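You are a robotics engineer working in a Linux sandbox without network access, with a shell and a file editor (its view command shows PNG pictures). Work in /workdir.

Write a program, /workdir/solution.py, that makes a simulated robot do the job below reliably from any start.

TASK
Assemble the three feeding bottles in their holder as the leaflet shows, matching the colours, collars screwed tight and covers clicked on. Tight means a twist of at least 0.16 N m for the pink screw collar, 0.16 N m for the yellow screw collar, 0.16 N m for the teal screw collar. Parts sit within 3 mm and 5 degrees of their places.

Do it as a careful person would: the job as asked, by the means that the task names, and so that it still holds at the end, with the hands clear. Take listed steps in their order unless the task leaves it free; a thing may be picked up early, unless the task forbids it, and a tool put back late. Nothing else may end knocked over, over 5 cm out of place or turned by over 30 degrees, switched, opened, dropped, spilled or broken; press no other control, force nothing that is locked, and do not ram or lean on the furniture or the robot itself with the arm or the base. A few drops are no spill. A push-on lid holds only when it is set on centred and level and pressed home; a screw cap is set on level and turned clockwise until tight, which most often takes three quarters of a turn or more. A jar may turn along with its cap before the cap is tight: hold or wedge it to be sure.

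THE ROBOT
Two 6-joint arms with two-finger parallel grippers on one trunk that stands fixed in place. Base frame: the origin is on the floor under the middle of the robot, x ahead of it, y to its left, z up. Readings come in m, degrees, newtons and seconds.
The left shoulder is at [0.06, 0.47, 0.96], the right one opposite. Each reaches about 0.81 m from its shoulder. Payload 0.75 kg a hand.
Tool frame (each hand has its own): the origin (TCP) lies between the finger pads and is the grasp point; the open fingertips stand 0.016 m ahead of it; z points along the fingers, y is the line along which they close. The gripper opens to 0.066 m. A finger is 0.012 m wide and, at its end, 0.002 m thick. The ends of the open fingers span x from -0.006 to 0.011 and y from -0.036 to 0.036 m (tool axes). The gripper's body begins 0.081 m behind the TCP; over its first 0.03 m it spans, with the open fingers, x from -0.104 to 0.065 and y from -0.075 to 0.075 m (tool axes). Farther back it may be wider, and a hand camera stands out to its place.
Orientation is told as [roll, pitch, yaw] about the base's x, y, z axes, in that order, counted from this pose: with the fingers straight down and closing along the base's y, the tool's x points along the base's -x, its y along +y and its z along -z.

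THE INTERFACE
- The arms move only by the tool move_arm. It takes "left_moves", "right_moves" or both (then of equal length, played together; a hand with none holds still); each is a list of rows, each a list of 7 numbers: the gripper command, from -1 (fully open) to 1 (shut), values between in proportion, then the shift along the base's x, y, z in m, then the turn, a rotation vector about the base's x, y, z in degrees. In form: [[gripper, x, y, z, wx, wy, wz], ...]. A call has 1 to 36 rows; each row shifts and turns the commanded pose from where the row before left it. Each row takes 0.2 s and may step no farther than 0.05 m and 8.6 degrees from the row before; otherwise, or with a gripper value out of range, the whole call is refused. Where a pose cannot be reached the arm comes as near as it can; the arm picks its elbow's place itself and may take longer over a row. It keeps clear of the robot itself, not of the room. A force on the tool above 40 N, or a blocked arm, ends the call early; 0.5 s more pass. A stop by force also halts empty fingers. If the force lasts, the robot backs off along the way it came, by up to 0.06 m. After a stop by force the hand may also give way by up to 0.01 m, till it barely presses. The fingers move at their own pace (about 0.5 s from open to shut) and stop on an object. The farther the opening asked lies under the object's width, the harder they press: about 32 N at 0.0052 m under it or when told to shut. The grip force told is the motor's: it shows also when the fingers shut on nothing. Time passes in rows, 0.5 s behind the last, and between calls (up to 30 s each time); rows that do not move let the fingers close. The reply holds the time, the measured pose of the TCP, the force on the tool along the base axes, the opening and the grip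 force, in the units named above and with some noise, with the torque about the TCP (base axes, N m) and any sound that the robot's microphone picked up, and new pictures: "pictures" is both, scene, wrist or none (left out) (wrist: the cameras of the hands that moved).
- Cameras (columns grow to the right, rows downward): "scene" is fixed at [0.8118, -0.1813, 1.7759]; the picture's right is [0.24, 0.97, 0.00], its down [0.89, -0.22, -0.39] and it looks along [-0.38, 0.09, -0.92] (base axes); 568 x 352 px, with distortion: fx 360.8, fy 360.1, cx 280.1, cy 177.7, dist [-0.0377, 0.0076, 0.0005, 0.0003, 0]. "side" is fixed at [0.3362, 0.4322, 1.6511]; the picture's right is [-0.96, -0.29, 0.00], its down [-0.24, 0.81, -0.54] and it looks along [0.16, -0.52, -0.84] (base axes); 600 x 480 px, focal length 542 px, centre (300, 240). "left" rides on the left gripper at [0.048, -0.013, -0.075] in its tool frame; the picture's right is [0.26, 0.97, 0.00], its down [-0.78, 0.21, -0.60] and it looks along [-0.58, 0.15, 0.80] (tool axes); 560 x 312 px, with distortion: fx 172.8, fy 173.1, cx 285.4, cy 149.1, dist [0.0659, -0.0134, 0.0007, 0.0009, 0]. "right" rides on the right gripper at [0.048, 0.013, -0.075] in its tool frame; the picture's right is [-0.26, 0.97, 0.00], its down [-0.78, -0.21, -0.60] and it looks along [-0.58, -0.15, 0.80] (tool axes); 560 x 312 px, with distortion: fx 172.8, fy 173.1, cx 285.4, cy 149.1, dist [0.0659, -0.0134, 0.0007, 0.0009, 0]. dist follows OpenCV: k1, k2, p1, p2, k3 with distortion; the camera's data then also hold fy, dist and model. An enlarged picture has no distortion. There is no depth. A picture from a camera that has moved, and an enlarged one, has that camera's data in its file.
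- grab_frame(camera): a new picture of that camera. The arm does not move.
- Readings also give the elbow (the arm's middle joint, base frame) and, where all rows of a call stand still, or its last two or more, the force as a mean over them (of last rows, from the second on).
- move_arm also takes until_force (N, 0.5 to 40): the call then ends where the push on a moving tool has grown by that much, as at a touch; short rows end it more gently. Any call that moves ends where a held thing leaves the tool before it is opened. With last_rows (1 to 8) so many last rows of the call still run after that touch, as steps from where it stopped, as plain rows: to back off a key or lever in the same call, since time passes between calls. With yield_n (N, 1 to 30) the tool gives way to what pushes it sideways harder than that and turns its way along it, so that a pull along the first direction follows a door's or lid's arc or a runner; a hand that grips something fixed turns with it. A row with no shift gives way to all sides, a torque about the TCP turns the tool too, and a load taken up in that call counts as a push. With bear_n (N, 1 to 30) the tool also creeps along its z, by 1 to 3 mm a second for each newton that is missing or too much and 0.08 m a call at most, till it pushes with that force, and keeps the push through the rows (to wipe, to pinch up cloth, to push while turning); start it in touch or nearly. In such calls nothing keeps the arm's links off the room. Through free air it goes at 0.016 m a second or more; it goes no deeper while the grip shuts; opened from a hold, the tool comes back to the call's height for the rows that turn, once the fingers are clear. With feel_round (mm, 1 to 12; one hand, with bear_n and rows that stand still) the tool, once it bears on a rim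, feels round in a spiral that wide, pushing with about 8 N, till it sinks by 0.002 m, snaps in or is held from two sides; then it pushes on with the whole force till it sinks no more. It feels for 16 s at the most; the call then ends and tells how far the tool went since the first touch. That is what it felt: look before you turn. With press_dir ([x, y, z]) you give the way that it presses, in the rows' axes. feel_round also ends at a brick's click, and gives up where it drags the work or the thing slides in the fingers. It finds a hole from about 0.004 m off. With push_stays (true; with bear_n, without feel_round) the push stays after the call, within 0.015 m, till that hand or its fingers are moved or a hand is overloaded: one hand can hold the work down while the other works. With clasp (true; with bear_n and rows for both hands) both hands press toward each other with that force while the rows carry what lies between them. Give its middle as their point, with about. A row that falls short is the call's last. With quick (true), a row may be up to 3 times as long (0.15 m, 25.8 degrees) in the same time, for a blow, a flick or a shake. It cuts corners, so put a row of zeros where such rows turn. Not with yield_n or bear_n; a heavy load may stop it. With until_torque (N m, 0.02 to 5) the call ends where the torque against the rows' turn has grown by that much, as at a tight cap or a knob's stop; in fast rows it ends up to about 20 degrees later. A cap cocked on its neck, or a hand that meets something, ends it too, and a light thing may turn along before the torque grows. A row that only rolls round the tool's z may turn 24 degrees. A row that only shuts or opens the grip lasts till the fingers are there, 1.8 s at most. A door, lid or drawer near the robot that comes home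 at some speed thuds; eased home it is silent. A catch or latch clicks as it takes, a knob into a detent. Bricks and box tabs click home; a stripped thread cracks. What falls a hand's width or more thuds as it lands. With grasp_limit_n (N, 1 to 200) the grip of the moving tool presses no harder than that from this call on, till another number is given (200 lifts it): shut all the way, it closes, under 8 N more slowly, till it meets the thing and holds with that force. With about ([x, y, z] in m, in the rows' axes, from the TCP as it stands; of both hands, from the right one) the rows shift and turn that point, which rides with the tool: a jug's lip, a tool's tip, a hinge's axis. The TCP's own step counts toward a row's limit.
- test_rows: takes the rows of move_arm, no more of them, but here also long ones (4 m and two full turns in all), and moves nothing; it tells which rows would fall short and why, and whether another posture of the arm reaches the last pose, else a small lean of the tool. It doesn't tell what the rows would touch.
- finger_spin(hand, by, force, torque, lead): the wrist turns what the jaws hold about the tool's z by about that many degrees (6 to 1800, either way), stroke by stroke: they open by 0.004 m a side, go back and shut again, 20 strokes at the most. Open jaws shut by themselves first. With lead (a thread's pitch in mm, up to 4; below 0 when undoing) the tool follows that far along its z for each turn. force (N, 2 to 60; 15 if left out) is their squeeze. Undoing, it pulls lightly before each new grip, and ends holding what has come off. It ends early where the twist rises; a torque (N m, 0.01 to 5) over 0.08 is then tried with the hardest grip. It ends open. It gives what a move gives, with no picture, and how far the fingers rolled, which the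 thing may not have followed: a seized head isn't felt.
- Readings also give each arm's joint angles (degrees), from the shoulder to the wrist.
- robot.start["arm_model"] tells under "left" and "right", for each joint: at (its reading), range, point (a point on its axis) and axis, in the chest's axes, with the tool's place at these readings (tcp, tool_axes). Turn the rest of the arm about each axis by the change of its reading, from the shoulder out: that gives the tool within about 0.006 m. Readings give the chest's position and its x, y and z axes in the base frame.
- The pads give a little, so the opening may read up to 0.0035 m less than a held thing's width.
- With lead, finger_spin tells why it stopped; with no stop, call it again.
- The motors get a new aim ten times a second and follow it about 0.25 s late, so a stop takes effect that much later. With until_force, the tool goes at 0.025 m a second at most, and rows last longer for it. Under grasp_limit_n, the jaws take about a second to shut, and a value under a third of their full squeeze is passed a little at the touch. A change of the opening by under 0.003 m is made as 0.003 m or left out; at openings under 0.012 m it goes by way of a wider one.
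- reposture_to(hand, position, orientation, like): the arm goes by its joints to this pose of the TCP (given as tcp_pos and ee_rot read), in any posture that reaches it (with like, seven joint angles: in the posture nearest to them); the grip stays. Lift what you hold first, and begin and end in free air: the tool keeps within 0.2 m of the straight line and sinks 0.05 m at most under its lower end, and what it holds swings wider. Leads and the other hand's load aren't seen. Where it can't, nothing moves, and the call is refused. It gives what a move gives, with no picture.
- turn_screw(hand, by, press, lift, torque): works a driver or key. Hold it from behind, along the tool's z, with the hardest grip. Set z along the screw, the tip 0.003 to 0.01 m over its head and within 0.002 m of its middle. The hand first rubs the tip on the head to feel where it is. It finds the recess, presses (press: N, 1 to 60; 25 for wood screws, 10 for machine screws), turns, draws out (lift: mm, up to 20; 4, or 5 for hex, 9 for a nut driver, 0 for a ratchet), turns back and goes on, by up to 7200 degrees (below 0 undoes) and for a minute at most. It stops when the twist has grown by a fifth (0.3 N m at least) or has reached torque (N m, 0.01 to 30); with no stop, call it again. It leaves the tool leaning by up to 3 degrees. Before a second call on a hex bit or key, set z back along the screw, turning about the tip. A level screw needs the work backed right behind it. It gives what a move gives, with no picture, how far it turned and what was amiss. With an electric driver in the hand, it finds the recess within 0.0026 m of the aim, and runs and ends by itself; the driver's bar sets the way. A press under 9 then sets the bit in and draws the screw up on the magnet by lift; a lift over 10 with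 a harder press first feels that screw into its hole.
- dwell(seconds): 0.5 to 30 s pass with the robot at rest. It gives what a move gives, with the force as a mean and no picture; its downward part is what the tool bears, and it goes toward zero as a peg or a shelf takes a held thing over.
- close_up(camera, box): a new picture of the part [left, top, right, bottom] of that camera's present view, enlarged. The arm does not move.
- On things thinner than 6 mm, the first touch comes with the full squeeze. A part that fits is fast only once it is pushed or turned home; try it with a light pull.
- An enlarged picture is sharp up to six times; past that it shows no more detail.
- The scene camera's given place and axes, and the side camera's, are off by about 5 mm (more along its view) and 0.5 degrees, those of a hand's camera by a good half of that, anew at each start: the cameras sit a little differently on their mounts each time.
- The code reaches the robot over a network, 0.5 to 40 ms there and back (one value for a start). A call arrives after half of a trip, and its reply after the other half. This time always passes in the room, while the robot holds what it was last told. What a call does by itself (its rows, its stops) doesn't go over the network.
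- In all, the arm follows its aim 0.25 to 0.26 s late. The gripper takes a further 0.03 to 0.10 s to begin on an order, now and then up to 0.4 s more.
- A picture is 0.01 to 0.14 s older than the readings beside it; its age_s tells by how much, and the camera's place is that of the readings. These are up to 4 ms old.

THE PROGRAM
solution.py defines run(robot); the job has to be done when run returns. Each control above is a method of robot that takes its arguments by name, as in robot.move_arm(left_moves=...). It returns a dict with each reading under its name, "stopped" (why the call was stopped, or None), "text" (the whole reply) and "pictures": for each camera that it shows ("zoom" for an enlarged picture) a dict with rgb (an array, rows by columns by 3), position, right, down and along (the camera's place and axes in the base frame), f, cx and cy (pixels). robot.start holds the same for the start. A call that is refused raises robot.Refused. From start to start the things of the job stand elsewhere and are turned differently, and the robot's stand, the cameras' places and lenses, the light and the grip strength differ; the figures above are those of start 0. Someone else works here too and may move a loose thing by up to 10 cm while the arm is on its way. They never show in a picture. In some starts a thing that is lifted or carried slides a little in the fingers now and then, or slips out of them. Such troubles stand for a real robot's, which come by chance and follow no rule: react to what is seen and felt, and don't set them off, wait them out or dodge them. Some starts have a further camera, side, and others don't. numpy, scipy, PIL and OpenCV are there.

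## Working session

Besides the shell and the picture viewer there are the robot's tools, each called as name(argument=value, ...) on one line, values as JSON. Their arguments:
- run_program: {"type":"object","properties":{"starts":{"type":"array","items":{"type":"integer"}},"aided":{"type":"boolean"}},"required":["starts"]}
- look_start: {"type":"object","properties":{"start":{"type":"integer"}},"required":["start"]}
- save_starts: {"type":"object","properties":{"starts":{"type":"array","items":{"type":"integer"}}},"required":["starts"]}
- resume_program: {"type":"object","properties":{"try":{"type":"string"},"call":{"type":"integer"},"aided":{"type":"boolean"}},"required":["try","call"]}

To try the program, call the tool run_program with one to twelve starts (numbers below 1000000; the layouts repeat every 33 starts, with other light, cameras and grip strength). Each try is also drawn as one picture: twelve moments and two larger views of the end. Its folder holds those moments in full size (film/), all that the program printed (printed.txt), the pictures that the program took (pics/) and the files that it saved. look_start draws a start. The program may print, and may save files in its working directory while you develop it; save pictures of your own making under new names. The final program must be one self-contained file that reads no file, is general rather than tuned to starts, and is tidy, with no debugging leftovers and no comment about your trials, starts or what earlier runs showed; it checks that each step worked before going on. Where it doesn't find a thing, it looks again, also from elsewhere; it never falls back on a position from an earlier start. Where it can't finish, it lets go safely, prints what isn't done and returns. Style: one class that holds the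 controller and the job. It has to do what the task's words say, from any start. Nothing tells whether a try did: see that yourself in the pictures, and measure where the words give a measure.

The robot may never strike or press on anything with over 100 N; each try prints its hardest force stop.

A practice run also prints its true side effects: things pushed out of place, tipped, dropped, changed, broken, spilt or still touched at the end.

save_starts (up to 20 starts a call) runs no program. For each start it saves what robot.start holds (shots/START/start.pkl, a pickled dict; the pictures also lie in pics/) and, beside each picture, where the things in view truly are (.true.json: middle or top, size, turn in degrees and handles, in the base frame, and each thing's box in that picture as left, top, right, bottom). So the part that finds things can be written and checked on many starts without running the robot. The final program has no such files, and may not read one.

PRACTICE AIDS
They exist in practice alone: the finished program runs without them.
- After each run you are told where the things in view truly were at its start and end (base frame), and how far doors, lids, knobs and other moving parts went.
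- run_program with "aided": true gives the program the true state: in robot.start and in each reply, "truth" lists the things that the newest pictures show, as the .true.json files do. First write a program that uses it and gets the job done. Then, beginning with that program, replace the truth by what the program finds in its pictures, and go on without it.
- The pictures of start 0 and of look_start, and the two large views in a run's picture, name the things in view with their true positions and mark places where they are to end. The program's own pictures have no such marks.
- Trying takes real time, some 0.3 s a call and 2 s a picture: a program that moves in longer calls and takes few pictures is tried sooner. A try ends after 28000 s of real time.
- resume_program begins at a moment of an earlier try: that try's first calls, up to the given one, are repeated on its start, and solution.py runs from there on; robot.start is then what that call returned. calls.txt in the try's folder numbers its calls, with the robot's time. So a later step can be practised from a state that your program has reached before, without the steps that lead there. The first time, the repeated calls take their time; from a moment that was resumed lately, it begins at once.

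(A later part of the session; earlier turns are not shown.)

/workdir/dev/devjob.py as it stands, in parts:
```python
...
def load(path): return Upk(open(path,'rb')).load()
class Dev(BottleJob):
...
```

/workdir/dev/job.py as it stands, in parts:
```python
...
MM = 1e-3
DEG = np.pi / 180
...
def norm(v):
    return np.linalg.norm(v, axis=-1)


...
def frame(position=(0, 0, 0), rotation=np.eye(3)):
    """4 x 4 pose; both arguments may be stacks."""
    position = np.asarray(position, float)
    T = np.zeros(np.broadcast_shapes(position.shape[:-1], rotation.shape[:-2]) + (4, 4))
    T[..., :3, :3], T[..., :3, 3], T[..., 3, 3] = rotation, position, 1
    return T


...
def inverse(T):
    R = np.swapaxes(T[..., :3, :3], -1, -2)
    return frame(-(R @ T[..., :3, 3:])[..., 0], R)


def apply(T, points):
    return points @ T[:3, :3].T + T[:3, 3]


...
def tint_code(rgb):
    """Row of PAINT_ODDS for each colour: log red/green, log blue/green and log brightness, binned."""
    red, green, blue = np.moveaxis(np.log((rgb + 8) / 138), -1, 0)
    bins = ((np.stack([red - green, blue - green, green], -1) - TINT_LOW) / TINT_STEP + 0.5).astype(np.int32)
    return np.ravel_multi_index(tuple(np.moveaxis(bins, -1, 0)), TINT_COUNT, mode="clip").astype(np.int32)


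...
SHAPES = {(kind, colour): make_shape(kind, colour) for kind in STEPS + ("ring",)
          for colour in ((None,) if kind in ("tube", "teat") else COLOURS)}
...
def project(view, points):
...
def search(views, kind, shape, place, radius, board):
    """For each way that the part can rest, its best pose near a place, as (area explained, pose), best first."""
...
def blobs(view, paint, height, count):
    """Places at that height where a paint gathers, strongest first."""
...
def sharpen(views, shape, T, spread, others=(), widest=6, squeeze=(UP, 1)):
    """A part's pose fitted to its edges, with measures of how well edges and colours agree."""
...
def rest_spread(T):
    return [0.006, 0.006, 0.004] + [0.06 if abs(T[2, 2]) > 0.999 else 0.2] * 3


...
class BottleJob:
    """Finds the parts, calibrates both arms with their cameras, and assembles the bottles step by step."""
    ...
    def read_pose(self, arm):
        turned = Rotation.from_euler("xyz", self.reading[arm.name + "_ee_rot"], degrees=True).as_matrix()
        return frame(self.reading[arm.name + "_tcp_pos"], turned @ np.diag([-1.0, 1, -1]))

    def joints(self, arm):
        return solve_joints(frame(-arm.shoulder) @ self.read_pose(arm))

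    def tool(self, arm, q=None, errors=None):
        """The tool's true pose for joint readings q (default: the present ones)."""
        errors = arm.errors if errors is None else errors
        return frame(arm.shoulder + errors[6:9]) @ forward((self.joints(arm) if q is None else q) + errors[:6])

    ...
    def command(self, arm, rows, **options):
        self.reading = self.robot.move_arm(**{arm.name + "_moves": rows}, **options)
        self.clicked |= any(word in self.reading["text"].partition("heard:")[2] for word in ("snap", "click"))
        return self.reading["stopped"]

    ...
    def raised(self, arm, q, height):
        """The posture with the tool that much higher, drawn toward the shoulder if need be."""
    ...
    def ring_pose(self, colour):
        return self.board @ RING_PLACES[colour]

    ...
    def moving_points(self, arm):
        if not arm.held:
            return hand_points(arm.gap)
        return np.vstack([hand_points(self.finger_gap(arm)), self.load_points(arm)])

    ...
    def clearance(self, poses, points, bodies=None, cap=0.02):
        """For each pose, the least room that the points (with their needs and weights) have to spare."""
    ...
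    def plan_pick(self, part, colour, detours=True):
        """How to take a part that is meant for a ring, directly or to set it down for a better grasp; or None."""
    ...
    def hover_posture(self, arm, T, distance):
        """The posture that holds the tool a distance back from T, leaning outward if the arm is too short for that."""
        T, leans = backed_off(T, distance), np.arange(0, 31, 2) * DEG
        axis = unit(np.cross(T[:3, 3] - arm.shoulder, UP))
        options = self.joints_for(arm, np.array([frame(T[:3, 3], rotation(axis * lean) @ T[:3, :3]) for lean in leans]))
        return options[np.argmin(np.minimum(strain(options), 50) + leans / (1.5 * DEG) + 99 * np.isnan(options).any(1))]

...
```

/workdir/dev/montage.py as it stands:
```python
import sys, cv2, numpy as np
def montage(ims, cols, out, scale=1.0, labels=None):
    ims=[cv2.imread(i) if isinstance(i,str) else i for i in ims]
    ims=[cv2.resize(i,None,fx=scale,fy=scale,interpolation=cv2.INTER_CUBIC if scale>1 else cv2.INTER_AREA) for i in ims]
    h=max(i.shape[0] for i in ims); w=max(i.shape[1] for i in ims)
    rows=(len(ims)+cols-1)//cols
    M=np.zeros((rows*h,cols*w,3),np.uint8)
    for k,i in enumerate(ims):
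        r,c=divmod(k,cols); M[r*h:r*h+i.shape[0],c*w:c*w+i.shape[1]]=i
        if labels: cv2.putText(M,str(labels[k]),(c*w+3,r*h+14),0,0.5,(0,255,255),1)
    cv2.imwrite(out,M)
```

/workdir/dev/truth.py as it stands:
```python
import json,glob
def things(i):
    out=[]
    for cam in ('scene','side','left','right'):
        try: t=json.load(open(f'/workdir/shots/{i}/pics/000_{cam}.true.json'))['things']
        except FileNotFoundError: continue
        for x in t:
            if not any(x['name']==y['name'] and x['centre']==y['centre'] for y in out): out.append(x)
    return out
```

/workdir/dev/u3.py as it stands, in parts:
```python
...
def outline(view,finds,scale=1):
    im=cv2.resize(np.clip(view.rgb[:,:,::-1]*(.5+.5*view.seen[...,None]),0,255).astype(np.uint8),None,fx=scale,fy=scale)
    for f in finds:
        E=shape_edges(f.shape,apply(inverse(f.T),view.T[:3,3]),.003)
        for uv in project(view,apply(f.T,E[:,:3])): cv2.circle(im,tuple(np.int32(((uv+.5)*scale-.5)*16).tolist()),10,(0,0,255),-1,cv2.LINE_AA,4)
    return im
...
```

```bash
cd /workdir/runs; awk '$1>=468 && $1<=530' 021_start105/calls.log | grep move_arm | sed -e 's/move_arm//' -e 's/ M \[[^]]*\]//' -e 's/{}//' | cut -c1-150 | head -50; awk '$1>=468 && $1<=530' 021_start105/log.txt | grep -v stack | cut -c1-170 | head -40
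```

```text
468  r 1 g-0.40 [ 1.7 -0.3  0.9 -0.  -0.1 -0.3]  t 559.1 [ 412.6 -407.8  769.8] [-0.5, 3.2, -92.1] F [-5.3 -1.4  1.7] gap 46.6 0.1  right joints allow
469  r 1 g1.00 [0. 0. 0. 0. 0. 0.] {'grasp_limit_n': 8} t 561.0 [ 413.8 -409.2  769.8] [-0.4, 3.0, -92.4] F [-5.  -0.3  0.8] gap 27.1 4.4  right joint
470  r 1 g1.00 [0. 0. 0. 0. 0. 0.]  t 562.0 [ 413.8 -408.9  769.8] [-0.5, 3.1, -92.3] F [-4.  -0.9  1. ] gap 25.5 8.0  right joints allow a turn about
471  r 4 g1.00 [ 7.8  0.5 44.4  0.2 -2.3 -0.1]  t 563.3 [ 415.7 -409.1  801.2] [0.1, 3.1, -92.1] F [-1.4  0.5 -4.5] gap 24.8 6.1  right joints allow a
473  r 32 g1.00 [ 31.9 451.   99.5  -8.5 -38.9 142.5]  t 570.5 [454.9  37.8 905.2] [-0.8, -25.5, 54.8] F [-6.4 -9.  -0.6] gap 24.8 6.0  right joints a
475  r 2 g1.00 [-4.7  4.3 34.5  4.7 -4.7 -0.1]  t 571.8 [451.5  42.9 916.2] [-2.0, -30.3, 55.4] F [8.9 9.8 0. ] gap 24.8 5.6  right joints allow a tur
477  r 1 g1.00 [ -3.5  -3.1 -36.3  -4.    1.1   0. ]  t 572.8 [450.   42.1 908.4] [-3.7, -29.4, 56.2] F [-0.7 -1.6  0.9] gap 24.8 5.3  right joints al
478  r 1 g1.00 [ 0.3  1.3  5.4  0.1 -0.1 -0. ]  t 573.5 [448.8  40.5 907.5] [-3.7, -28.5, 56.2] F [-7.3 -8.7 -0.2] gap 24.8 6.1  right joints allow a 
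479  r 1 g1.00 [ 1.5  2.8 29.4  2.5 -1.8 -0. ]  t 574.2 [447.9  41.7 908.3] [-3.9, -28.7, 56.3] F [ 0.9  2.6 -2.4] gap 24.8 5.9  right joints allow a 
480  r 1 g1.00 [ 2.8  0.3  5.3  0.6 -0.  -0.2]  t 575.0 [450.   43.4 913.7] [-3.4, -29.4, 56.1] F [ 1.4  2.8 -2.5] gap 24.8 5.7  right joints allow a 
481  r 6 g1.00 [ -3.9  -3.6 -48.1  -2.7   1.4   0. ]  t 576.7 [451.1  43.8 903.6] [-4.2, -29.8, 56.6] F [2.7 4.3 5.7] gap 24.9 6.0  right joints allow
483  r 1 g1.00 [ 3.7  3.2 23.   1.5 -1.5  0.1]  t 577.8 [451.3  44.1 907. ] [-4.3, -29.9, 56.7] F [-2.8 -5.9 -2.4] gap 24.8 5.8  right joints allow a 
484  r 1 g1.00 [-1.1 -2.9 17.8  4.7 -0.9 -0.1]  t 578.5 [450.1  43.2 914. ] [-2.5, -33.2, 55.5] F [ 6.8  8.9 -0.4] gap 24.8 6.2  right joints allow a 
486  r 1 g1.00 [-2.1 -3.3 -3.7 -0.3  1.6  0. ]  t 579.5 [447.8  39.6 910.6] [-0.9, -32.6, 54.5] F [ 4.4  5.4 -1.8] gap 24.8 6.3  right joints allow a 
487  r 1 g1.00 [ 1.3  1.1  1.   0.4 -0.5  0.3]  t 580.3 [448.2  40.7 910.9] [-1.3, -33.1, 55.2] F [ 7.3  9.3 -0.8] gap 24.8 5.6  right joints allow a 
488  r 1 g1.00 [ 1.2  0.5  3.3  0.3  0.1 -0.3]  t 581.0 [448.5  39.9 912.8] [-1.1, -32.9, 54.8] F [-1.3 -1.2 -3.5] gap 24.8 6.1  right joints allow a 
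489  r 5 g1.00 [ -2.5  -2.9 -48.2  -1.9   1.3   0.3]  t 582.6 [450.8  41.3 903.1] [-1.1, -34.3, 54.9] F [1.  0.7 7.5] gap 24.8 6.4  right joints allow
491  r 1 g1.00 [ 3.3  3.3 21.5  1.8 -1.4 -0. ]  t 583.6 [450.6  41.2 902.4] [-1.2, -34.3, 54.9] F [-2.7 -3.8 -0.2] gap 24.8 6.4  right joints allow a 
492  r 2 g1.00 [ 0.3 -2.6 -7.5 -1.4  4.9 -0.1]  t 584.5 [449.8  40.2 903.4] [2.4, -31.1, 53.1] F [-6.7 -7.2 -1.2] gap 24.8 6.6  right joints allow a t
494  r 1 g1.00 [-0.2  0.7 35.4  3.8 -3.8  0.1]  t 585.5 [452.9  40.7 914.2] [2.1, -34.1, 53.2] F [ 7.8  9.7 -0.3] gap 24.8 6.2  right joints allow a t
495  r 1 g1.00 [-3.1 -1.2 -3.3 -0.  -0.  -0.1]  t 586.3 [450.7  38.3 911.7] [2.0, -34.2, 53.2] F [ 7.  10.1 -0.6] gap 24.8 5.8  right joints allow a t
496  r 1 g1.00 [-0.9  1.2 -1.2  0.1 -0.1  0.1]  t 587.0 [449.4  39.1 912.1] [1.9, -34.4, 53.3] F [ 6.9  9.  -1.2] gap 24.8 5.5  right joints allow a t
497  r 5 g1.00 [ -0.3  -2.4 -44.4  -2.2   1.9  -0. ]  t 588.5 [450.4  40.5 902.5] [1.9, -35.2, 53.4] F [ 2.4  2.7 10. ] gap 25.3 8.0  right joints all
499  r 1 g1.00 [ 1.7  3.2 21.6  1.9 -1.6  0.1]  t 589.5 [451.   41.1 903.3] [1.8, -35.6, 53.4] F [5.7 6.  4. ] gap 25.2 7.3  right joints allow a turn
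500  r 2 g1.00 [-1.1  0.9 19.4 -0.5 -4.8  0.1]  t 590.5 [449.1  41.8 908.3] [-3.1, -36.4, 56.7] F [ 7.1  9.2 -1.2] gap 24.8 5.8  right joints allow a 
502  r 1 g1.00 [ 2.7 -0.5  5.2  2.4  3.2 -0.8]  t 591.4 [448.5  40.7 909.2] [1.3, -36.2, 52.9] F [-1.4 -0.8 -3.2] gap 24.8 5.8  right joints allow a t
503  r 1 g1.00 [ 2.3  0.   1.5  0.7 -0.   0.6]  t 592.2 [450.8  40.5 911.2] [2.0, -36.6, 53.0] F [ 0.3  0.5 -2.6] gap 24.8 5.8  right joints allow a t
504  r 5 g1.00 [ -3.4  -4.1 -48.5  -2.7   2.    0.3]  t 593.7 [451.7  40.2 901.2] [1.9, -37.0, 53.2] F [2.3 1.8 5.2] gap 25.5 8.5  right joints allow 
506  r 1 g1.00 [ 2.3  2.4 21.1  1.6 -1.3 -0.1]  t 594.8 [450.5  38.7 895.8] [1.9, -36.4, 53.5] F [-0.1  1.1 -1.3] gap 29.5 10.4  right joints allow a 
507  r 3 g1.00 [-2.1  1.  27.7  0.7 -2.3 -0.1]  t 596.0 [450.4  39.3 912.9] [0.5, -37.5, 54.0] F [ 2.   3.1 -3.6] gap 29.7 8.3  right joints allow a t
509  r 1 g1.00 [-0.9  0.1 -2.6  3.  -2.2  0.1]  t 597.0 [449.8  40.5 913.4] [0.1, -41.2, 54.7] F [ 6.7  7.9 -0.3] gap 29.7 8.3  right joints allow a t
510  r 1 g1.00 [ 0.9 -2.2 -3.7  0.2  0.1 -0.3]  t 597.7 [449.5  38.9 910.4] [0.0, -41.4, 54.4] F [ 7.6  7.8 -0.7] gap 29.7 9.2  right joints allow a t
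511  r 1 g1.00 [-0.4  0.5 -1.2  0.3  0.2  0.1]  t 598.4 [448.8  39.2 909.8] [0.6, -41.5, 54.1] F [ 3.9  4.8 -1.9] gap 29.7 8.8  right joints allow a t
512  r 5 g1.00 [ -1.3  -1.9 -42.3  -2.2   1.6   0.2]  t 600.2 [450.3  39.6 900.7] [0.7, -42.3, 54.2] F [-0.7 -2.7  5.8] gap 29.8 8.7  right joints all
514  r 1 g1.00 [ 2.1  2.6 20.6  2.  -1.4  0. ]  t 601.1 [449.8  39.  895.4] [0.8, -41.8, 54.1] F [ 4.5  4.9 -0.8] gap 29.7 8.6  right joints allow a t
515  r 3 g1.00 [-1.5  1.1 27.3  3.1 -3.5  0.2]  t 602.3 [450.4  40.3 914. ] [-0.8, -45.8, 55.4] F [ 6.6  6.5 -1. ] gap 29.7 8.5  right joints allow a 
517  r 1 g1.00 [ -2.3  -0.7 -31.7  -2.2   2.5  -0.1]  t 603.5 [448.6  40.6 909.3] [0.4, -45.2, 54.4] F [-2.2 -1.6  1. ] gap 29.7 8.7  right joints all
518  r 1 g1.00 [ 1.9 -2.1 -0.4 -0.5 -0.2  0.1]  t 604.3 [448.   38.3 905.7] [-0.2, -44.3, 54.9] F [-5.  -5.7  0.4] gap 29.7 9.3  right joints allow a 
519  r 1 g1.00 [ 1.6  2.8 11.8  1.5 -0.6 -0.2]  t 605.0 [448.1  39.6 907.4] [0.1, -44.6, 54.8] F [-3.2 -3.5 -0.6] gap 29.7 9.4  right joints allow a t
520  r 1 g1.00 [ 1.1  0.   1.8  0.1 -0.2 -0.1]  t 605.9 [449.5  40.2 909.3] [0.1, -44.9, 54.7] F [-3.  -4.1  0.1] gap 29.7 8.9  right joints allow a t
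521  r 5 g1.00 [ -4.4  -1.8 -26.   -1.    0.9   0.2]  t 607.4 [449.5  40.7 903.2] [0.5, -45.9, 54.2] F [1.9 1.2 6. ] gap 29.7 9.3  right joints allow 
523  r 1 g1.00 [ 3.   2.3 23.9  2.1 -1.3 -0.3]  t 608.4 [449.6  40.7 903.2] [0.4, -46.1, 54.3] F [2.1 2.7 0.2] gap 29.7 8.5  right joints allow a turn
524  r 2 g1.00 [-0.1  0.9 22.5  0.1 -1.   0.3]  t 609.3 [448.8  40.  909.6] [-0.5, -45.5, 55.3] F [-0.4 -0.6 -4.8] gap 29.7 8.4  right joints allow a 
526  r 5 g1.00 [ -3.2  -3.6 -46.   -2.3   2.   -0.1]  t 611.1 [447.7  40.7 903.3] [0.0, -46.1, 55.0] F [-0.7  0.8  4.1] gap 29.7 9.0  right joints all
528  r 1 g1.00 [ 1.7  2.4 23.3  1.8 -1.1  0.1]  t 612.1 [447.6  40.5 903.4] [0.0, -46.0, 55.0] F [-0.1 -0.7  0.5] gap 29.7 8.9  right joints allow a t
529  r 2 g1.00 [ 2.6 -0.7 19.4  1.9 -2.  -0.3]  t 613.0 [450.2  41.8 911.9] [-0.5, -47.4, 55.1] F [ 6.2  6.8 -0.4] gap 29.7 8.5  right joints allow a 
 469   561  gripped 27.100 4.400 [ 0.3 -2.  -0.2]
 472   563  inspect teat d [-0.4  1.5 -0.6  1.   0.   0. ] 0.83 0.94 in hand [ 3.5 -1.   8.7] axis [-0.443 -0.    -0.897]
 472   563  seat cost 0.000
 474   570  inspect teat d [-0.2 -0.2  0.2 -1.2  0.7  0. ] 0.81 0.95 in hand [ 3.7 -0.9  8.4] axis [-0.464  0.002 -0.886]
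 476   572  inspect teat d [0.3 0.1 0.1 1.2 0.9 0. ] 0.83 0.94 in hand [ 3.4 -1.1  8.5] axis [-0.458 -0.024 -0.889]
 480   575  lined [0.6 1.5 2.7 0.3 0.2 0.1]
 482   577  inspect teat d [-0.5 -0.2  0.8 -3.9  1.  -0. ] 0.81 0.99 in hand [ 3.4 -0.8  7.6] axis [-0.514  0.004 -0.858]
 482   577  down [ 1.3  0.9  6.  -3.7  0.3  0.1] [2.7, 4.3, 5.7]
 485   578  inspect teat d [ 1.1  1.1 -1.  -0.9 -0.3 -0. ] 0.83 0.96 in hand [ 2.5 -0.9  9.2] axis [-0.522  0.018 -0.853]
 488   581  lined [-0.3 -0.5  1.2 -0.5  0.4 -0.1]
 490   583  inspect teat d [-0.2  0.4  0.2 -0.2 -3.7 -0. ] 0.83 0.93 in hand [ 2.3 -0.6  9.2] axis [-0.49   0.071 -0.869]
 490   583  down [ 2.2  1.5  6.7  0.4 -4.1 -0.1] [1.0, 0.7, 7.5]
 493   584  inspect teat d [-0.4 -0.5  0.7 -1.9  2.   0. ] 0.83 0.96 in hand [ 2.5 -0.6  8.3] axis [-0.53   0.064 -0.845]
 496   587  lined [-0.3 -0.4  1.1  0.1 -0.1 -0. ]
 498   588  inspect teat d [-1.  -0.9  0.6  0.6  5.   0.1] 0.81 0.88 in hand [ 3.3 -0.3  7.1] axis [-0.569 -0.012 -0.822]
 498   588  down [-2.1  0.3  7.2  1.4  4.4  0. ] [2.4, 2.7, 10.0]
 501   590  inspect teat d [ 0.1  0.1 -0.1 -2.3 -3.6  0. ] 0.81 0.94 in hand [ 3.2 -0.3  7.2] axis [-0.563  0.063 -0.824]
 503   592  lined [ 0.4  0.5  1.1  0.2 -0.  -0.3]
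 505   594  inspect teat d [0.7 0.7 0.1 0.2 1.6 0. ] 0.90 0.89 in hand [ 2.3 -0.5  7.7] axis [-0.576  0.039 -0.816]
 505   594  down [ 1.9  1.   4.   0.6  1.3 -0.2] [2.3, 1.8, 5.2]
 508   596  inspect teat d [-1.  -1.1  0.5 -3.4  2.2  0. ] 0.95 0.94 in hand [ 3.2 -0.4  6.4] axis [-0.632  0.044 -0.773]
 511   598  lined [-0.38  -0.111  0.116  0.169 -0.01  -0.19 ]
 513   600  inspect teat d [ 0.2  0.2  0.3 -2.6  2.8  0. ] 0.95 0.97 in hand [ 2.8 -0.4  6.4] axis [-0.682  0.033 -0.73 ]
 513   600  down [ 0.3 -0.5  4.6 -1.7  2.4 -0. ] [-0.7, -2.7, 5.8]
 516   602  inspect teat d [ 0.5  0.4 -0.1 -0.1 -0.4 -0. ] 0.97 0.91 in hand [ 2.4 -0.5  7. ] axis [-0.679  0.04  -0.733]
 520   606  lined [ 0.576  0.436  0.462  0.027  0.026 -0.009]
 522   607  inspect teat d [ 0.   0.1  0.  -0.1  0.6  0. ] 0.97 0.94 in hand [ 2.3 -0.5  7. ] axis [-0.685  0.032 -0.728]
 522   607  down [ 0.4  1.4  7.   0.9  0.2 -0.3] [1.9, 1.2, 6.0]
 525   609  inspect teat d [ 0.3  0.1  0.1 -0.1 -0.   0. ] 0.97 0.92 in hand [ 2.1 -0.6  7.2] axis [-0.686  0.034 -0.727]
 525   609  lined [ 0.369  0.366  0.162  0.034 -0.103  0.144]
 527   611  inspect teat d [-0.5 -0.4 -0.1 -1.6  1.3  0. ] 0.95 0.91 in hand [ 2.6 -0.4  6.8] axis [-0.712  0.032 -0.701]
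 527   611  down [-2.2  0.1  6.8 -0.9  1.2  0.2] [-0.7, 0.8, 4.1]
 530   613  inspect teat d [-0.  -0.1  0.1  0.5  0.2 -0. ] 0.95 0.92 in hand [ 2.6 -0.5  6.7] axis [-0.709  0.023 -0.705]
```

```bash
cd /workdir/runs/021_start107; awk '$1>=1140 && $1<=1172' log.txt | cut -c1-200; awk '$1>=1150 && $1<=1170' calls.log | grep move_arm | sed -e 's/move_arm//' -e 's/ M \[[^]]*\]//' -e 's/{}//' -e 's/\(left\|right\) joints allow.*//' | cut -c1-220; ls ck
```

```text
1140  1209  MISHAP the teat does not go onto the yellow bottle's place @ advance:1827 seat:1679
1140  1209  ===== teat 2 real 3218 cpu 204
1143  1212  aside 2.957 [0.378 0.075 0.748] [0. 0. 1.]
1146  1224  inspect teat d [ 0.1 -0.9  0.2  0.3  0.2 -0.1] 0.99 0.99 in hand [-9.6 -1.4 13. ] axis [-0.966 -0.179 -0.187]
1165  1236  surveyed 8 of 8 pcov:t0/q0.88 tcov:t0/q0.64 ycov:t0/q0.63 ycol:t0/q0.71 tcol:t1/q0.66 pcol:t0/q0.62 tea:t1/q0.58 tea:t1/q0.52
1165  1236  plan right 0.077 True 30.200 25.000
1166  1247  MISHAP stopped in row 21 (right hand): the force on the tool passed its limit at 43 N (the readings are from after the stop); the commanded pose is now the m @ advance:1825 pick:1589 trave
1166  1247  ===== teat 2 real 3312 cpu 211
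1150  r 1 g-0.22 [0. 0. 0. 0. 0. 0.]  t 1227.9 [371.6  64.5 760.9] [-10.3, -45.3, 114.0] F [-4.2 -5.8  4.5] gap 40.3 0.0  
1151  r 5 g-0.22 [  7.8 -12.7  63.8   1.6  -1.5  -0.1]  t 1229.5 [374.7  51.4 800.7] [-11.0, -45.4, 115.1] F [ 5.6  5.2 -4.1] gap 40.3 0.0  
1152  r 30 g-0.22 [-175.6 -663.5  213.6  -25.5   42.2 -148.9]  t 1236.0 [ 204.8 -607.2 1041.7] [-1.2, -7.6, -44.4] F [ 3.7 -2.4  2.9] gap 40.3 0.0  
1166  r 26 g-0.40 [ 172.   661.2 -228.4    0.   -12.8  108.9]  t 1247.1 [494.4 -97.3 891.1] [-5.6, -20.9, 46.2] F [4.9 4.5 2.8] gap 46.3 0.2 stopped in row 21 (right hand): the force on the tool passed its limit at 43 N 
1167  l 1 g-0.22 [ 1.2  0.9  2.2  0.1 -0.  -0.2]  t 1248.3 [ 204.6  613.4 1032.4] [0.0, -7.7, 45.0] F [-3.1 -1.9 -3.4] gap 40.6 0.0  
1168  r 1 g-0.40 [-0.2 -1.3 -0.2 -0.   0.3 -0.1]  t 1249.5 [ 493.8 -100.2  890.5] [-5.5, -20.5, 45.8] F [5.5 4.8 3.1] gap 46.3 0.2  
1169  r 1 g-0.71 [0. 0. 0. 0. 0. 0.]  t 1250.5 [492.7 -99.7 890.4] [-5.2, -20.4, 46.0] F [2.3 3.  1.6] gap 56.3 0.0  
1170  r 7 g-0.71 [ 1.6 -0.5 64.1  0.8 -1.1 -0.7]  t 1252.4 [ 493.8 -101.3  939.7] [-5.5, -20.3, 45.3] F [ 0.1 -0.1 -3.1] gap 56.4 0.1  
1037_teat_2.pkl
1140_teat_2.pkl
1166_teat_2.pkl
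117_bottle_0.pkl
1203_teat_2.pkl
1349_teat_2.pkl
1444_teat_2.pkl
1539_teat_2.pkl
1626_teat_2.pkl
1716_teat_2.pkl
1789_teat_2.pkl
1925_teat_2.pkl
199_tube_3.pkl
2014_teat_2.pkl
2090_teat_2.pkl
246_tube_2.pkl
306_tube_2.pkl
33_calibrated.pkl
392_tube_2.pkl
476_tube_2.pkl
564_tube_2.pkl
698_tube_2.pkl
70_bottle_2.pkl
797_tube_1.pkl
819_tube_0.pkl
907_teat_3.pkl
956_teat_2.pkl
95_bottle_1.pkl
```

```bash
cd /workdir/dev; cat > r1.py <<'E'
from devjob import *
j=Dev.__new__(Dev); j.__dict__.update(load('/workdir/runs/021_start107/ck/1166_teat_2.pkl'))
j.note=lambda *a:None
arm=j.arms[1]
part=[p for p in j.loose if p.kind=='teat']
print([p.T[:3,3].round(3) for p in part], {c:[p.kind for p in s] for c,s in j.stacks.items()}, j.board[:3,3])
start=j.PARKED*[-1,1,1,1,1,1]
j.joints=lambda a: start
for p in part:
  for c in ('yellow','teal'):
    plan=j.plan_pick(p,c,False)
    if plan is None or plan.arm is not arm: continue
    goal=j.hover_posture(arm,plan.pose,.065); print(c,plan.cost,j.tool(arm,goal)[:3,3].round(3),(goal/DEG).round(0))
    for up,down in ((0, 0), (0.04, 0.04), (0.09, 0.03), (0.03, 0.09), (0.09, 0.09), (0.15, 0.08),(0.08, 0.15), (0.16, 0.16), (0.24, 0.24)):
        route=[j.raised(arm,start,up),j.raised(arm,goal,down),goal]
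        corners=[start,*route]
        path = np.vstack([np.linspace(a, b, int(np.abs(b - a).max() / (1.5 * DEG)) + 2) for a, b in zip(corners, corners[1:])])
        poses=j.tool(arm,path); room=j.clearance(poses,j.moving_points(arm),cap=.04)
        away = [norm(poses[:, :3, 3] - poses[end, :3, 3]) for end in (0, -1)]
        wanted = np.min([np.full(len(room), 0.025), room[0] - 2 * MM + 0.2 * away[0], room[-1] - 2 * MM + 0.2 * away[1]], 0)
        k=np.argmin(room-wanted)
        print(up,down,'worst %.1f room %.1f at'%((room-wanted)[k]*1e3,room[k]*1e3),poses[k,:3,3].round(3),'ends',room[[0,-1]].round(3))
E
python r1.py
```

```text
[array([ 0.333, -0.268,  0.748]), array([0.381, 0.07 , 0.748])] {'pink': ['bottle', 'tube', 'teat'], 'yellow': ['bottle', 'tube'], 'teal': ['bottle', 'tube']} [ 0.483 -0.045  0.748]
yellow 0.4283437094827307 [ 0.337 -0.28   0.834] [  25.   12.  124.   23.   45. -101.]
0 0 worst 15.0 room 40.0 at [ 0.205 -0.613  1.027] ends [0.04 0.04]
0.04 0.04 worst 15.0 room 40.0 at [ 0.205 -0.613  1.027] ends [0.04 0.04]
0.09 0.03 worst 15.0 room 40.0 at [ 0.205 -0.613  1.027] ends [0.04 0.04]
0.03 0.09 worst 15.0 room 40.0 at [ 0.205 -0.613  1.027] ends [0.04 0.04]
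0.09 0.09 worst 15.0 room 40.0 at [ 0.205 -0.613  1.027] ends [0.04 0.04]
0.15 0.08 worst 15.0 room 40.0 at [ 0.205 -0.613  1.027] ends [0.04 0.04]
0.08 0.15 worst 15.0 room 40.0 at [ 0.205 -0.613  1.027] ends [0.04 0.04]
0.16 0.16 worst 15.0 room 40.0 at [ 0.205 -0.613  1.027] ends [0.04 0.04]
0.24 0.24 worst 15.0 room 40.0 at [ 0.205 -0.613  1.027] ends [0.04 0.04]
teal 0.39207470763704316 [ 0.337 -0.28   0.834] [  25.   12.  124.   23.   45. -101.]
0 0 worst 15.0 room 40.0 at [ 0.205 -0.613  1.027] ends [0.04 0.04]
0.04 0.04 worst 15.0 room 40.0 at [ 0.205 -0.613  1.027] ends [0.04 0.04]
0.09 0.03 worst 15.0 room 40.0 at [ 0.205 -0.613  1.027] ends [0.04 0.04]
0.03 0.09 worst 15.0 room 40.0 at [ 0.205 -0.613  1.027] ends [0.04 0.04]
0.09 0.09 worst 15.0 room 40.0 at [ 0.205 -0.613  1.027] ends [0.04 0.04]
0.15 0.08 worst 15.0 room 40.0 at [ 0.205 -0.613  1.027] ends [0.04 0.04]
0.08 0.15 worst 15.0 room 40.0 at [ 0.205 -0.613  1.027] ends [0.04 0.04]
0.16 0.16 worst 15.0 room 40.0 at [ 0.205 -0.613  1.027] ends [0.04 0.04]
0.24 0.24 worst 15.0 room 40.0 at [ 0.205 -0.613  1.027] ends [0.04 0.04]
yellow 0.07714820711124751 [0.372 0.054 0.833] [60. 46. 67. -4. 43. -2.]
0 0 worst 5.8 room 30.8 at [ 0.435 -0.02   0.868] ends [0.04 0.04]
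0.04 0.04 worst 15.0 room 40.0 at [ 0.205 -0.613  1.027] ends [0.04 0.04]
0.09 0.03 worst 15.0 room 40.0 at [ 0.205 -0.613  1.027] ends [0.04 0.04]
0.03 0.09 worst 15.0 room 40.0 at [ 0.205 -0.613  1.027] ends [0.04 0.04]
0.09 0.09 worst 15.0 room 40.0 at [ 0.205 -0.613  1.027] ends [0.04 0.04]
0.15 0.08 worst 15.0 room 40.0 at [ 0.205 -0.613  1.027] ends [0.04 0.04]
0.08 0.15 worst 15.0 room 40.0 at [ 0.205 -0.613  1.027] ends [0.04 0.04]
0.16 0.16 worst 15.0 room 40.0 at [ 0.205 -0.613  1.027] ends [0.04 0.04]
0.24 0.24 worst 15.0 room 40.0 at [ 0.205 -0.613  1.027] ends [0.04 0.04]
teal 0.07722845263976415 [0.372 0.054 0.833] [60. 46. 67. -4. 43. -2.]
0 0 worst 5.8 room 30.8 at [ 0.435 -0.02   0.868] ends [0.04 0.04]
0.04 0.04 worst 15.0 room 40.0 at [ 0.205 -0.613  1.027] ends [0.04 0.04]
0.09 0.03 worst 15.0 room 40.0 at [ 0.205 -0.613  1.027] ends [0.04 0.04]
0.03 0.09 worst 15.0 room 40.0 at [ 0.205 -0.613  1.027] ends [0.04 0.04]
0.09 0.09 worst 15.0 room 40.0 at [ 0.205 -0.613  1.027] ends [0.04 0.04]
0.15 0.08 worst 15.0 room 40.0 at [ 0.205 -0.613  1.027] ends [0.04 0.04]
0.08 0.15 worst 15.0 room 40.0 at [ 0.205 -0.613  1.027] ends [0.04 0.04]
0.16 0.16 worst 15.0 room 40.0 at [ 0.205 -0.613  1.027] ends [0.04 0.04]
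0.24 0.24 worst 15.0 room 40.0 at [ 0.205 -0.613  1.027] ends [0.04 0.04]
```

```bash
cd /workdir/dev; cat >> r1.py <<'E'
print('---')
q=BottleJob.joints(j,arm); print((q/DEG).round(1), j.tool(arm,q)[:3,3].round(3), j.read_pose(arm)[:3,3], arm.errors[:6]/DEG, arm.errors[6:9])
path=np.linspace(start,goal,21)
for p in path[12:]: print((p/DEG).round(1), j.tool(arm,p)[:3,3].round(3), j.clearance(j.tool(arm,p[None]),j.moving_points(arm),cap=.1).round(3))
print(j.clearance(j.tool(arm,q[None]),j.moving_points(arm),cap=.1))
for c in COLOURS: print(c,j.ring_pose(c)[:3,3])
E
python r1.py | sed -n '/---/,$p'; grep -n "^1166" -A1 ../runs/021_start107/calls.log | cut -c200-900; sed -n '1165,1168p' ../runs/021_start107/calls.txt | cut -c1-300; ls ../runs/021_start107 ../runs/021_start107/film
```

```text
---
[42.1 33.8 75.4 -5.4 49.7 -0.4] [ 0.488 -0.1    0.894] [ 0.494 -0.097  0.891] [-1.275 -0.231 -0.331  5.067 -1.009  0.14 ] [-0.009 -0.006 -0.002]
[17.9 13.3 91.5 -2.1 58.  -1.5] [ 0.51  -0.331  0.973] [0.1]
[23.1 17.4 88.4 -2.3 56.2 -1.6] [ 0.514 -0.282  0.96 ] [0.1]
[28.3 21.4 85.4 -2.5 54.3 -1.7] [ 0.513 -0.232  0.945] [0.1]
[33.6 25.4 82.3 -2.7 52.5 -1.9] [ 0.505 -0.182  0.929] [0.083]
[38.8 29.5 79.3 -2.8 50.7 -2. ] [ 0.491 -0.131  0.911] [0.061]
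[44.  33.5 76.2 -3.  48.8 -2.1] [ 0.47  -0.081  0.893] [0.035]
[49.3 37.5 73.2 -3.2 47.  -2.2] [ 0.443 -0.033  0.874] [0.032]
[54.5 41.5 70.1 -3.4 45.2 -2.3] [0.411 0.012 0.854] [0.051]
[59.8 45.6 67.1 -3.5 43.3 -2.5] [0.372 0.054 0.833] [0.069]
[0.007]
pink [0.508 0.035 0.757]
yellow [ 0.508 -0.045  0.757]
teal [ 0.507 -0.125  0.757]
ht hand): the force on the tool passed its limit at 43 N (the readings are from after the stop); the commanded pose is now the measured one right joints allow a turn about the tool's z of: [170.0, -170.0] | stops so far: 1, the hardest at 43 N | stopped in row 21 (right hand): the force on the tool passed its limit at 43 N (the readings are from after the stop); the commanded pose is now the measured one
 the tool's z of: [170.0, -170.0] | stops so far: 1, the hardest at 43 N
1165 1236.7 s close_up
1166 1247.1 s move_arm
1167 1248.3 s move_arm
1168 1249.5 s move_arm
../runs/021_start107:
calls.log
calls.txt
ck
film
film.png
log.txt
pics
printed.txt
solution.py
v

../runs/021_start107/film:
00_0s.png
01_47s.png
02_121s.png
03_197s.png
04_312s.png
05_486s.png
06_690s.png
07_925s.png
08_1150s.png
09_1439s.png
10_1798s.png
11_2205s.png
```

```bash
cd /workdir/runs/021_start105; grep -n "surveyed\|MISHAP\|locate tube" log.txt | head -20 | cut -c1-330; ls v | grep survey | head; cat ../../dev/u3.py; grep -h "surveyed" ../021_start107/log.txt | head -7 | cut -c1-300;  grep -h "MISHAP" ../021_*/log.txt | cut -c12-130 | sort | uniq -c | sort -rn
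```

```text
18:  49    76  surveyed 15 of 15 pcov:t1/q0.88 tcov:t1/q0.88 ycov:t1/q0.87 tcol:t0/q0.75 ycol:t0/q0.70 pbot:t0/q0.43 tbot:t2/q0.43 tub:t77/q0.67 ybot:t0/q0.40 tea:t1/q0.59 tea:t2/q0.54 tea:t28/q0.42 pcol:t19/q0.36 tub:t79/q0.26 tub:t55/q0.21
72: 133   185  surveyed 12 of 12 pcov:t1/q0.90 tcov:t1/q0.89 ycov:t1/q0.86 tcol:t0/q0.74 ycol:t1/q0.69 tub:t77/q0.72 pcol:t19/q0.57 tea:t2/q0.57 tea:t1/q0.56 tea:t29/q0.45 tub:t79/q0.25 tub:t74/q0.22
74: 135   196  locate tube d [-4.5 -8.   1.9  2.7 -1.4 -2. ] 0.88 0.90 at [-132.4  294.2   19.3] tilt 77.5
76: 137   198  locate tube d [-0.1  0.1  0.6 -0.2  0.  -0. ] 0.87 0.93 at [-132.5  294.4   19.8] tilt 77.3
77: 139   200  locate tube d [ 0.   0.2 -0.1  0.  -0.  -0. ] 0.82 0.96 at [-132.5  294.6   19.7] tilt 77.3
131: 193   246  MISHAP the tube does not go onto the teal bottle's place @ advance:1827 seat:1679
135: 216   268  surveyed 12 of 12 pcov:t1/q0.90 tcov:t1/q0.89 ycov:t1/q0.87 tub:t79/q0.79 ycol:t0/q0.71 tcol:t0/q0.71 tea:t2/q0.56 tea:t1/q0.55 tea:t29/q0.44 pcol:t22/q0.38 tub:t79/q0.26 tub:t57/q0.24
137: 218   280  locate tube d [-0.8 -0.2  2.6  0.2 -0.1 -0.5] 0.86 0.93 at [-34.1 269.5  19.8] tilt 79.2
138: 220   282  locate tube d [-0.1  0.4  0.3 -0.2  0.  -0.1] 0.82 0.93 at [-34.2 269.9  20.1] tilt 78.9
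184: 272   330  locate tube d [ -0.1 -11.3   8.  -53.   20.3  -0.2] 0.57 0.35 at [103.  145.6  75.3] tilt 0.2
185: 272   330  MISHAP a tube is not where it was seen @ advance:1825 pick:1590 locate:1487
187: 289   340  surveyed 11 of 11 pcov:t1/q0.90 tcov:t1/q0.89 ycov:t0/q0.87 tcol:t1/q0.74 ycol:t0/q0.71 tea:t2/q0.57 tea:t1/q0.56 tea:t29/q0.43 pcol:t17/q0.38 tub:t79/q0.26 tub:t57/q0.24
189: 291   352  locate tube d [  3.   -9.2 -11.3 -74.8   0.2 -42.4] 0.54 0.28 at [105.8 147.7  56.2] tilt 44.4
190: 291   352  MISHAP a tube is not where it was seen @ advance:1825 pick:1590 locate:1487
192: 308   362  surveyed 11 of 11 pcov:t1/q0.90 tcov:t1/q0.89 ycov:t0/q0.87 ycol:t0/q0.71 tcol:t1/q0.72 pcol:t19/q0.57 tea:t2/q0.57 tea:t1/q0.56 tea:t29/q0.46 tub:t79/q0.27 tub:t56/q0.20
194: 310   373  locate tube d [ -0.  -18.2  12.2 -51.6  22.   -0.1] 0.40 0.20 at [103.9 140.7  75.9] tilt 0.2
195: 310   373  MISHAP a tube is not where it was seen @ advance:1825 pick:1590 locate:1487
197: 327   383  surveyed 11 of 11 pcov:t1/q0.90 tcov:t1/q0.89 ycov:t0/q0.87 tcol:t1/q0.73 ycol:t0/q0.71 pcol:t19/q0.58 tea:t2/q0.59 tea:t1/q0.56 tea:t29/q0.46 tub:t79/q0.27 tub:t55/q0.21
199: 329   395  locate tube d [ -0.3 -10.   -6.  -94.8  37.2  -3.9] 0.51 0.28 at [103.7 149.1  57.6] tilt 46.8
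200: 329   395  MISHAP a tube is not where it was seen @ advance:1825 pick:1590 locate:1487
0049_survey.pkl
0049_survey0.jpg
0049_survey1.jpg
0133_survey0.jpg
0133_survey1.jpg
0216_survey0.jpg
0216_survey1.jpg
0289_survey0.jpg
0289_survey1.jpg
0308_survey0.jpg
from job import *
import pickle,time,sys
from montage import montage
np.set_printoptions(precision=3,suppress=True,linewidth=160)
def key(n):
    w=n.split(); return (w[-1],None if w[-1] in('tube','teat') else w[0])
def trueB(T):
    b=[t for t in T if t['name'].startswith('bottle')][0]
    return frame([b['centre'][0]-(0 if 'board' in b['name'] else .025),b['centre'][1],.752])
WANT=[(k,None if k in('tube','teat') else c) for k in STEPS for c in COLOURS]
def outline(view,finds,scale=1):
    im=cv2.resize(np.clip(view.rgb[:,:,::-1]*(.5+.5*view.seen[...,None]),0,255).astype(np.uint8),None,fx=scale,fy=scale)
    for f in finds:
        E=shape_edges(f.shape,apply(inverse(f.T),view.T[:3,3]),.003)
        for uv in project(view,apply(f.T,E[:,:3])): cv2.circle(im,tuple(np.int32(((uv+.5)*scale-.5)*16).tolist()),10,(0,0,255),-1,cv2.LINE_AA,4)
    return im
def report(finds,truth,B,Bt,full=False):
    o=''; used=[]
    for t in truth:
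        if t['name'].startswith('bottle'): continue
        F=[(norm(apply(Bt@inverse(B)@f.T,f.shape.middle)-t['centre']),f) for f in finds if (f.kind,f.colour)==key(t['name'])]
        if not F: o+=f"\n   MISSING {t['name']} t{t['tilt']}"; continue
        d,f=min(F,key=lambda x:x[0]); ti=np.degrees(np.arccos(f.T[2,2]))
        if full or d>.005 or abs(ti-t['tilt'])>8 or f.quality<.3: o+=f"\n   {t['name']} t{t['tilt']} err {d*1e3:.1f} tilt {ti:.0f} share {f.share:.2f} sup {f.support:.2f}"
    return o
if __name__=='__main__':
  ims=[]
  for st in (33,36,46,62,63,43):
    log,shots,start=pickle.load(open(f'../runs/006_start{st}/log.pkl','rb')); Bt=trueB(start['truth']); t0=time.time(); V=[]; F=[]; B=None
    for cam in ('scene','side'):
        S=[s for s in shots if s['cam']==cam]; p=S[0]['pic']; v=make_view(p,1,picture_pose(p))
        B0=rough_board(v,.75) if B is None else B; g=MAT_RGB/mat_colour(v,B0); v=make_view(p,g,v.T)
        fit=align([v],board_edges,B0,np.zeros(3),[.02,.02,.03,.012,.012,.05],[10,7,5,3,2,2])
        if B is None: B=frame(fit.T[:3,3])@turn(2,np.arctan2(fit.T[1,0],fit.T[0,0]))
        v.T=B@inverse(fit.T)@v.T; F.append(v)
        if cam=='scene':
            v=make_view(stitch([s['pic'] for s in S if s['tag']=='tile']),g,v.T); fit=align([v],board_edges,B,np.zeros(3),[.005]*3+[.006]*3,[5,3,2,2]); v.T=B@inverse(fit.T)@v.T
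            V.append(v)
    Lf=find_leaflet(F,B); t1=time.time()
    for v in V: hide_surroundings(v,B,Lf)
    finds=find_parts(V,WANT,B)
    print(st,difference(B,Bt),'%.1f %.1f'%(t1-t0,time.time()-t1),report(finds,start['truth'],B,Bt,False))
    ims.append(outline(V[0],finds))
  montage(ims[:4],2,'v/m1.png',.8)
  50    74  surveyed 15 of 15 pcov:t0/q0.88 ycov:t0/q0.75 pbot:t0/q0.51 ybot:t0/q0.50 tcov:t0/q0.66 ycol:t0/q0.72 tcol:t0/q0.67 tbot:t0/q0.45 pcol:t0/q0.63 tub:t0/q0.62 tea:t0/q0.56 tea:t1/q0.50 tea:t11/q0.49 tub:t79/q0.40 tub:t78/q0.29
 135   174  surveyed 12 of 12 pcov:t0/q0.89 ycov:t0/q0.75 tcov:t0/q0.65 tub:t79/q0.75 ycol:t0/q0.71 tub:t79/q0.72 tcol:t0/q0.67 pcol:t0/q0.61 tub:t0/q0.64 tea:t6/q0.60 tea:t2/q0.55 tea:t1/q0.50
 224   268  surveyed 12 of 12 pcov:t0/q0.88 ycov:t0/q0.76 tub:t79/q0.77 tub:t79/q0.78 tcov:t0/q0.64 ycol:t0/q0.72 tub:t78/q0.73 tcol:t0/q0.67 pcol:t0/q0.63 tea:t5/q0.60 tea:t8/q0.56 tea:t1/q0.50
 331   378  surveyed 11 of 11 pcov:t0/q0.89 ycov:t0/q0.75 tcov:t0/q0.64 tub:t79/q0.74 ycol:t0/q0.72 tcol:t0/q0.65 tub:t79/q0.68 pcol:t0/q0.62 tea:t5/q0.62 tea:t1/q0.54 tea:t1/q0.51
 417   460  surveyed 11 of 11 pcov:t0/q0.89 ycov:t0/q0.75 tcov:t0/q0.64 ycol:t0/q0.71 tub:t79/q0.71 tcol:t0/q0.67 tub:t79/q0.68 pcol:t0/q0.63 tea:t0/q0.56 tea:t12/q0.50 tea:t1/q0.49
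 499   538  surveyed 11 of 11 pcov:t0/q0.89 ycov:t0/q0.75 tcov:t0/q0.66 ycol:t0/q0.71 tub:t79/q0.71 tcol:t0/q0.66 tub:t79/q0.67 pcol:t0/q0.61 tea:t6/q0.60 tea:t1/q0.57 tea:t1/q0.51
 640   653  surveyed 11 of 11 pcov:t0/q0.85 ycov:t0/q0.77 tcov:t0/q0.69 tub:t79/q0.73 pcol:t1/q0.68 tcol:t0/q0.68 ycol:t1/q0.66 tub:t79/q0.67 tea:t1/q0.59 tea:t0/q0.56 tea:t0/q0.55
     15  MISHAP the tube does not go onto the teal bottle's place @ advance:1827 seat:1679
     12  MISHAP no cover is to be seen within reach @ advance:1828
      6  MISHAP the teat does not go onto the yellow bottle's place @ advance:1827 seat:1679
      5  MISHAP the tube does not go onto the yellow bottle's place @ advance:1827 seat:1679
      4  MISHAP the teat does not go onto the teal bottle's place @ advance:1827 seat:1679
      4  MISHAP the teat does not go onto the pink bottle's place @ advance:1827 seat:1679
      4  MISHAP a tube is not where it was seen @ advance:1825 pick:1590 locate:1487
      3  MISHAP a pose is out of reach @ advance:1827 seat:1667 move_line:1004 move_through:1010
      2  MISHAP the teat of the yellow bottle does not sit well @ advance:1827 seat:1687
      1  MISHAP the teat of the teal bottle does not sit well @ advance:1827 seat:1687
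      1  MISHAP the pink cover does not click @ advance:1816 press:1803
      1  MISHAP stopped in row 6 (right hand): the held thing left the tool; the commanded pose is now the measured one @ advan
      1  MISHAP stopped in row 5 (right hand): the held thing left the tool; the commanded pose is now the measured one @ advan
      1  MISHAP stopped in row 21 (right hand): the force on the tool passed its limit at 43 N (the readings are from after the
      1  MISHAP stopped in row 2 (right hand): the held thing left the tool; the commanded pose is now the measured one @ free_
      1  MISHAP stopped in row 12 (right hand): the held thing left the tool; the commanded pose is now the measured one @ adva
      1  MISHAP a pose is out of reach @ advance:1827 seat:1671 move_line:1004 move_through:1010
      1  MISHAP a cover is not where it was seen @ advance:1825 pick:1590 locate:1487
```

```bash
cd /workdir/dev; cat > s1.py <<'E'
from devjob import *
from u3 import outline, report, trueB
from montage import montage
import sys
def load_survey(path):
    d=load(path)
    for v in d['views']:
        v.rgb=cv2.imdecode(v.rgb,1).astype(np.float32); v.seen=cv2.imdecode(v.seen,0).astype(np.float32)/255; v.code=tint_code(v.rgb)
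    return d
def crop(view,finds,place,half=45,scale=4):
    c=project(view,place).astype(int); im=outline(view,finds,scale)
    return im[max(0,(c[1]-half)*scale):(c[1]+half)*scale,max(0,(c[0]-half)*scale):(c[0]+half)*scale]
if __name__=='__main__':
    d=load_survey('../runs/021_start105/v/0049_survey.pkl'); B=d['board']; V=d['views']; shape=SHAPES['tube',None]
    place=apply(B,np.array([.103,.147,.018]))
    ims=[]
    for p in (place,apply(B,np.array([.103,.147,.076]))):
      for s,T in search(V,'tube',shape,p,.018,B):
        f=sharpen(V,shape,T,rest_spread(T)); print('%.0f'%s,np.degrees(np.arccos(T[2,2])).round(),apply(inverse(B)@f.T,shape.anchor).round(3),'%.2f %.2f %.0f'%(f.share,f.support,f.score))
    for v in V:
        print([apply(inverse(B),b).round(3)[:2] for b in blobs(v,shape.main_paint,B[2,3]+.018,7)])
    T=frame(apply(B,np.array([.103,.147,0])))
    f=sharpen(V,shape,T,rest_spread(T)); print(f.share,f.support,f.score,apply(inverse(B),f.T[:3,3]))
    montage([crop(v,[f],apply(T,shape.middle),60,3) for v in V],2,'v/m1.png')
E
python s1.py; ls ../runs/*/v/*survey.pkl | wc -l; python - <<'E'
import sys; sys.path.insert(0,'/workdir/dev')
from truth import things
import numpy as np
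for i in range(33):
    T=things(i); b=[t for t in T if 'holder' in t['name']][0]
    for t in T:
        if 'tube' in t['name'] and t['tilt']<60 or 'tube' in t['name'] and t['tilt']>100:
            a=np.radians(b['yaw']); d=np.subtract(t['centre'],b['centre']); print(i,t['tilt'],b['yaw'],np.round([d[0]*np.cos(a)+d[1]*np.sin(a)+.025,-d[0]*np.sin(a)+d[1]*np.cos(a),t['centre'][2]],3),end=' | ')
E
```

```text
446 0.0 [0.1   0.151 0.076] 0.49 0.73 321
412 60.0 [0.103 0.157 0.068] 0.49 0.45 184
-55 79.0 [0.106 0.176 0.018] -0.04 0.15 -6
-83 180.0 [0.105 0.175 0.011] -0.10 0.14 -12
446 0.0 [0.1   0.151 0.076] 0.49 0.73 321
412 60.0 [0.103 0.157 0.068] 0.49 0.45 184
-55 79.0 [0.106 0.176 0.018] -0.04 0.15 -6
-83 180.0 [0.105 0.175 0.011] -0.10 0.14 -12
[array([0.116, 0.183]), array([-0.135,  0.294]), array([0.109, 0.338]), array([0.137, 0.289]), array([-0.116,  0.327])]
[array([0.089, 0.232]), array([-0.123,  0.287]), array([0.124, 0.322])]
0.4938102800858782 0.7408163265306122 323.54110442890504 [ 0.1    0.151 -0.   ]
50Traceback (most recent call last):
  File "<stdin>", line 5, in <module>
IndexError: list index out of range
```

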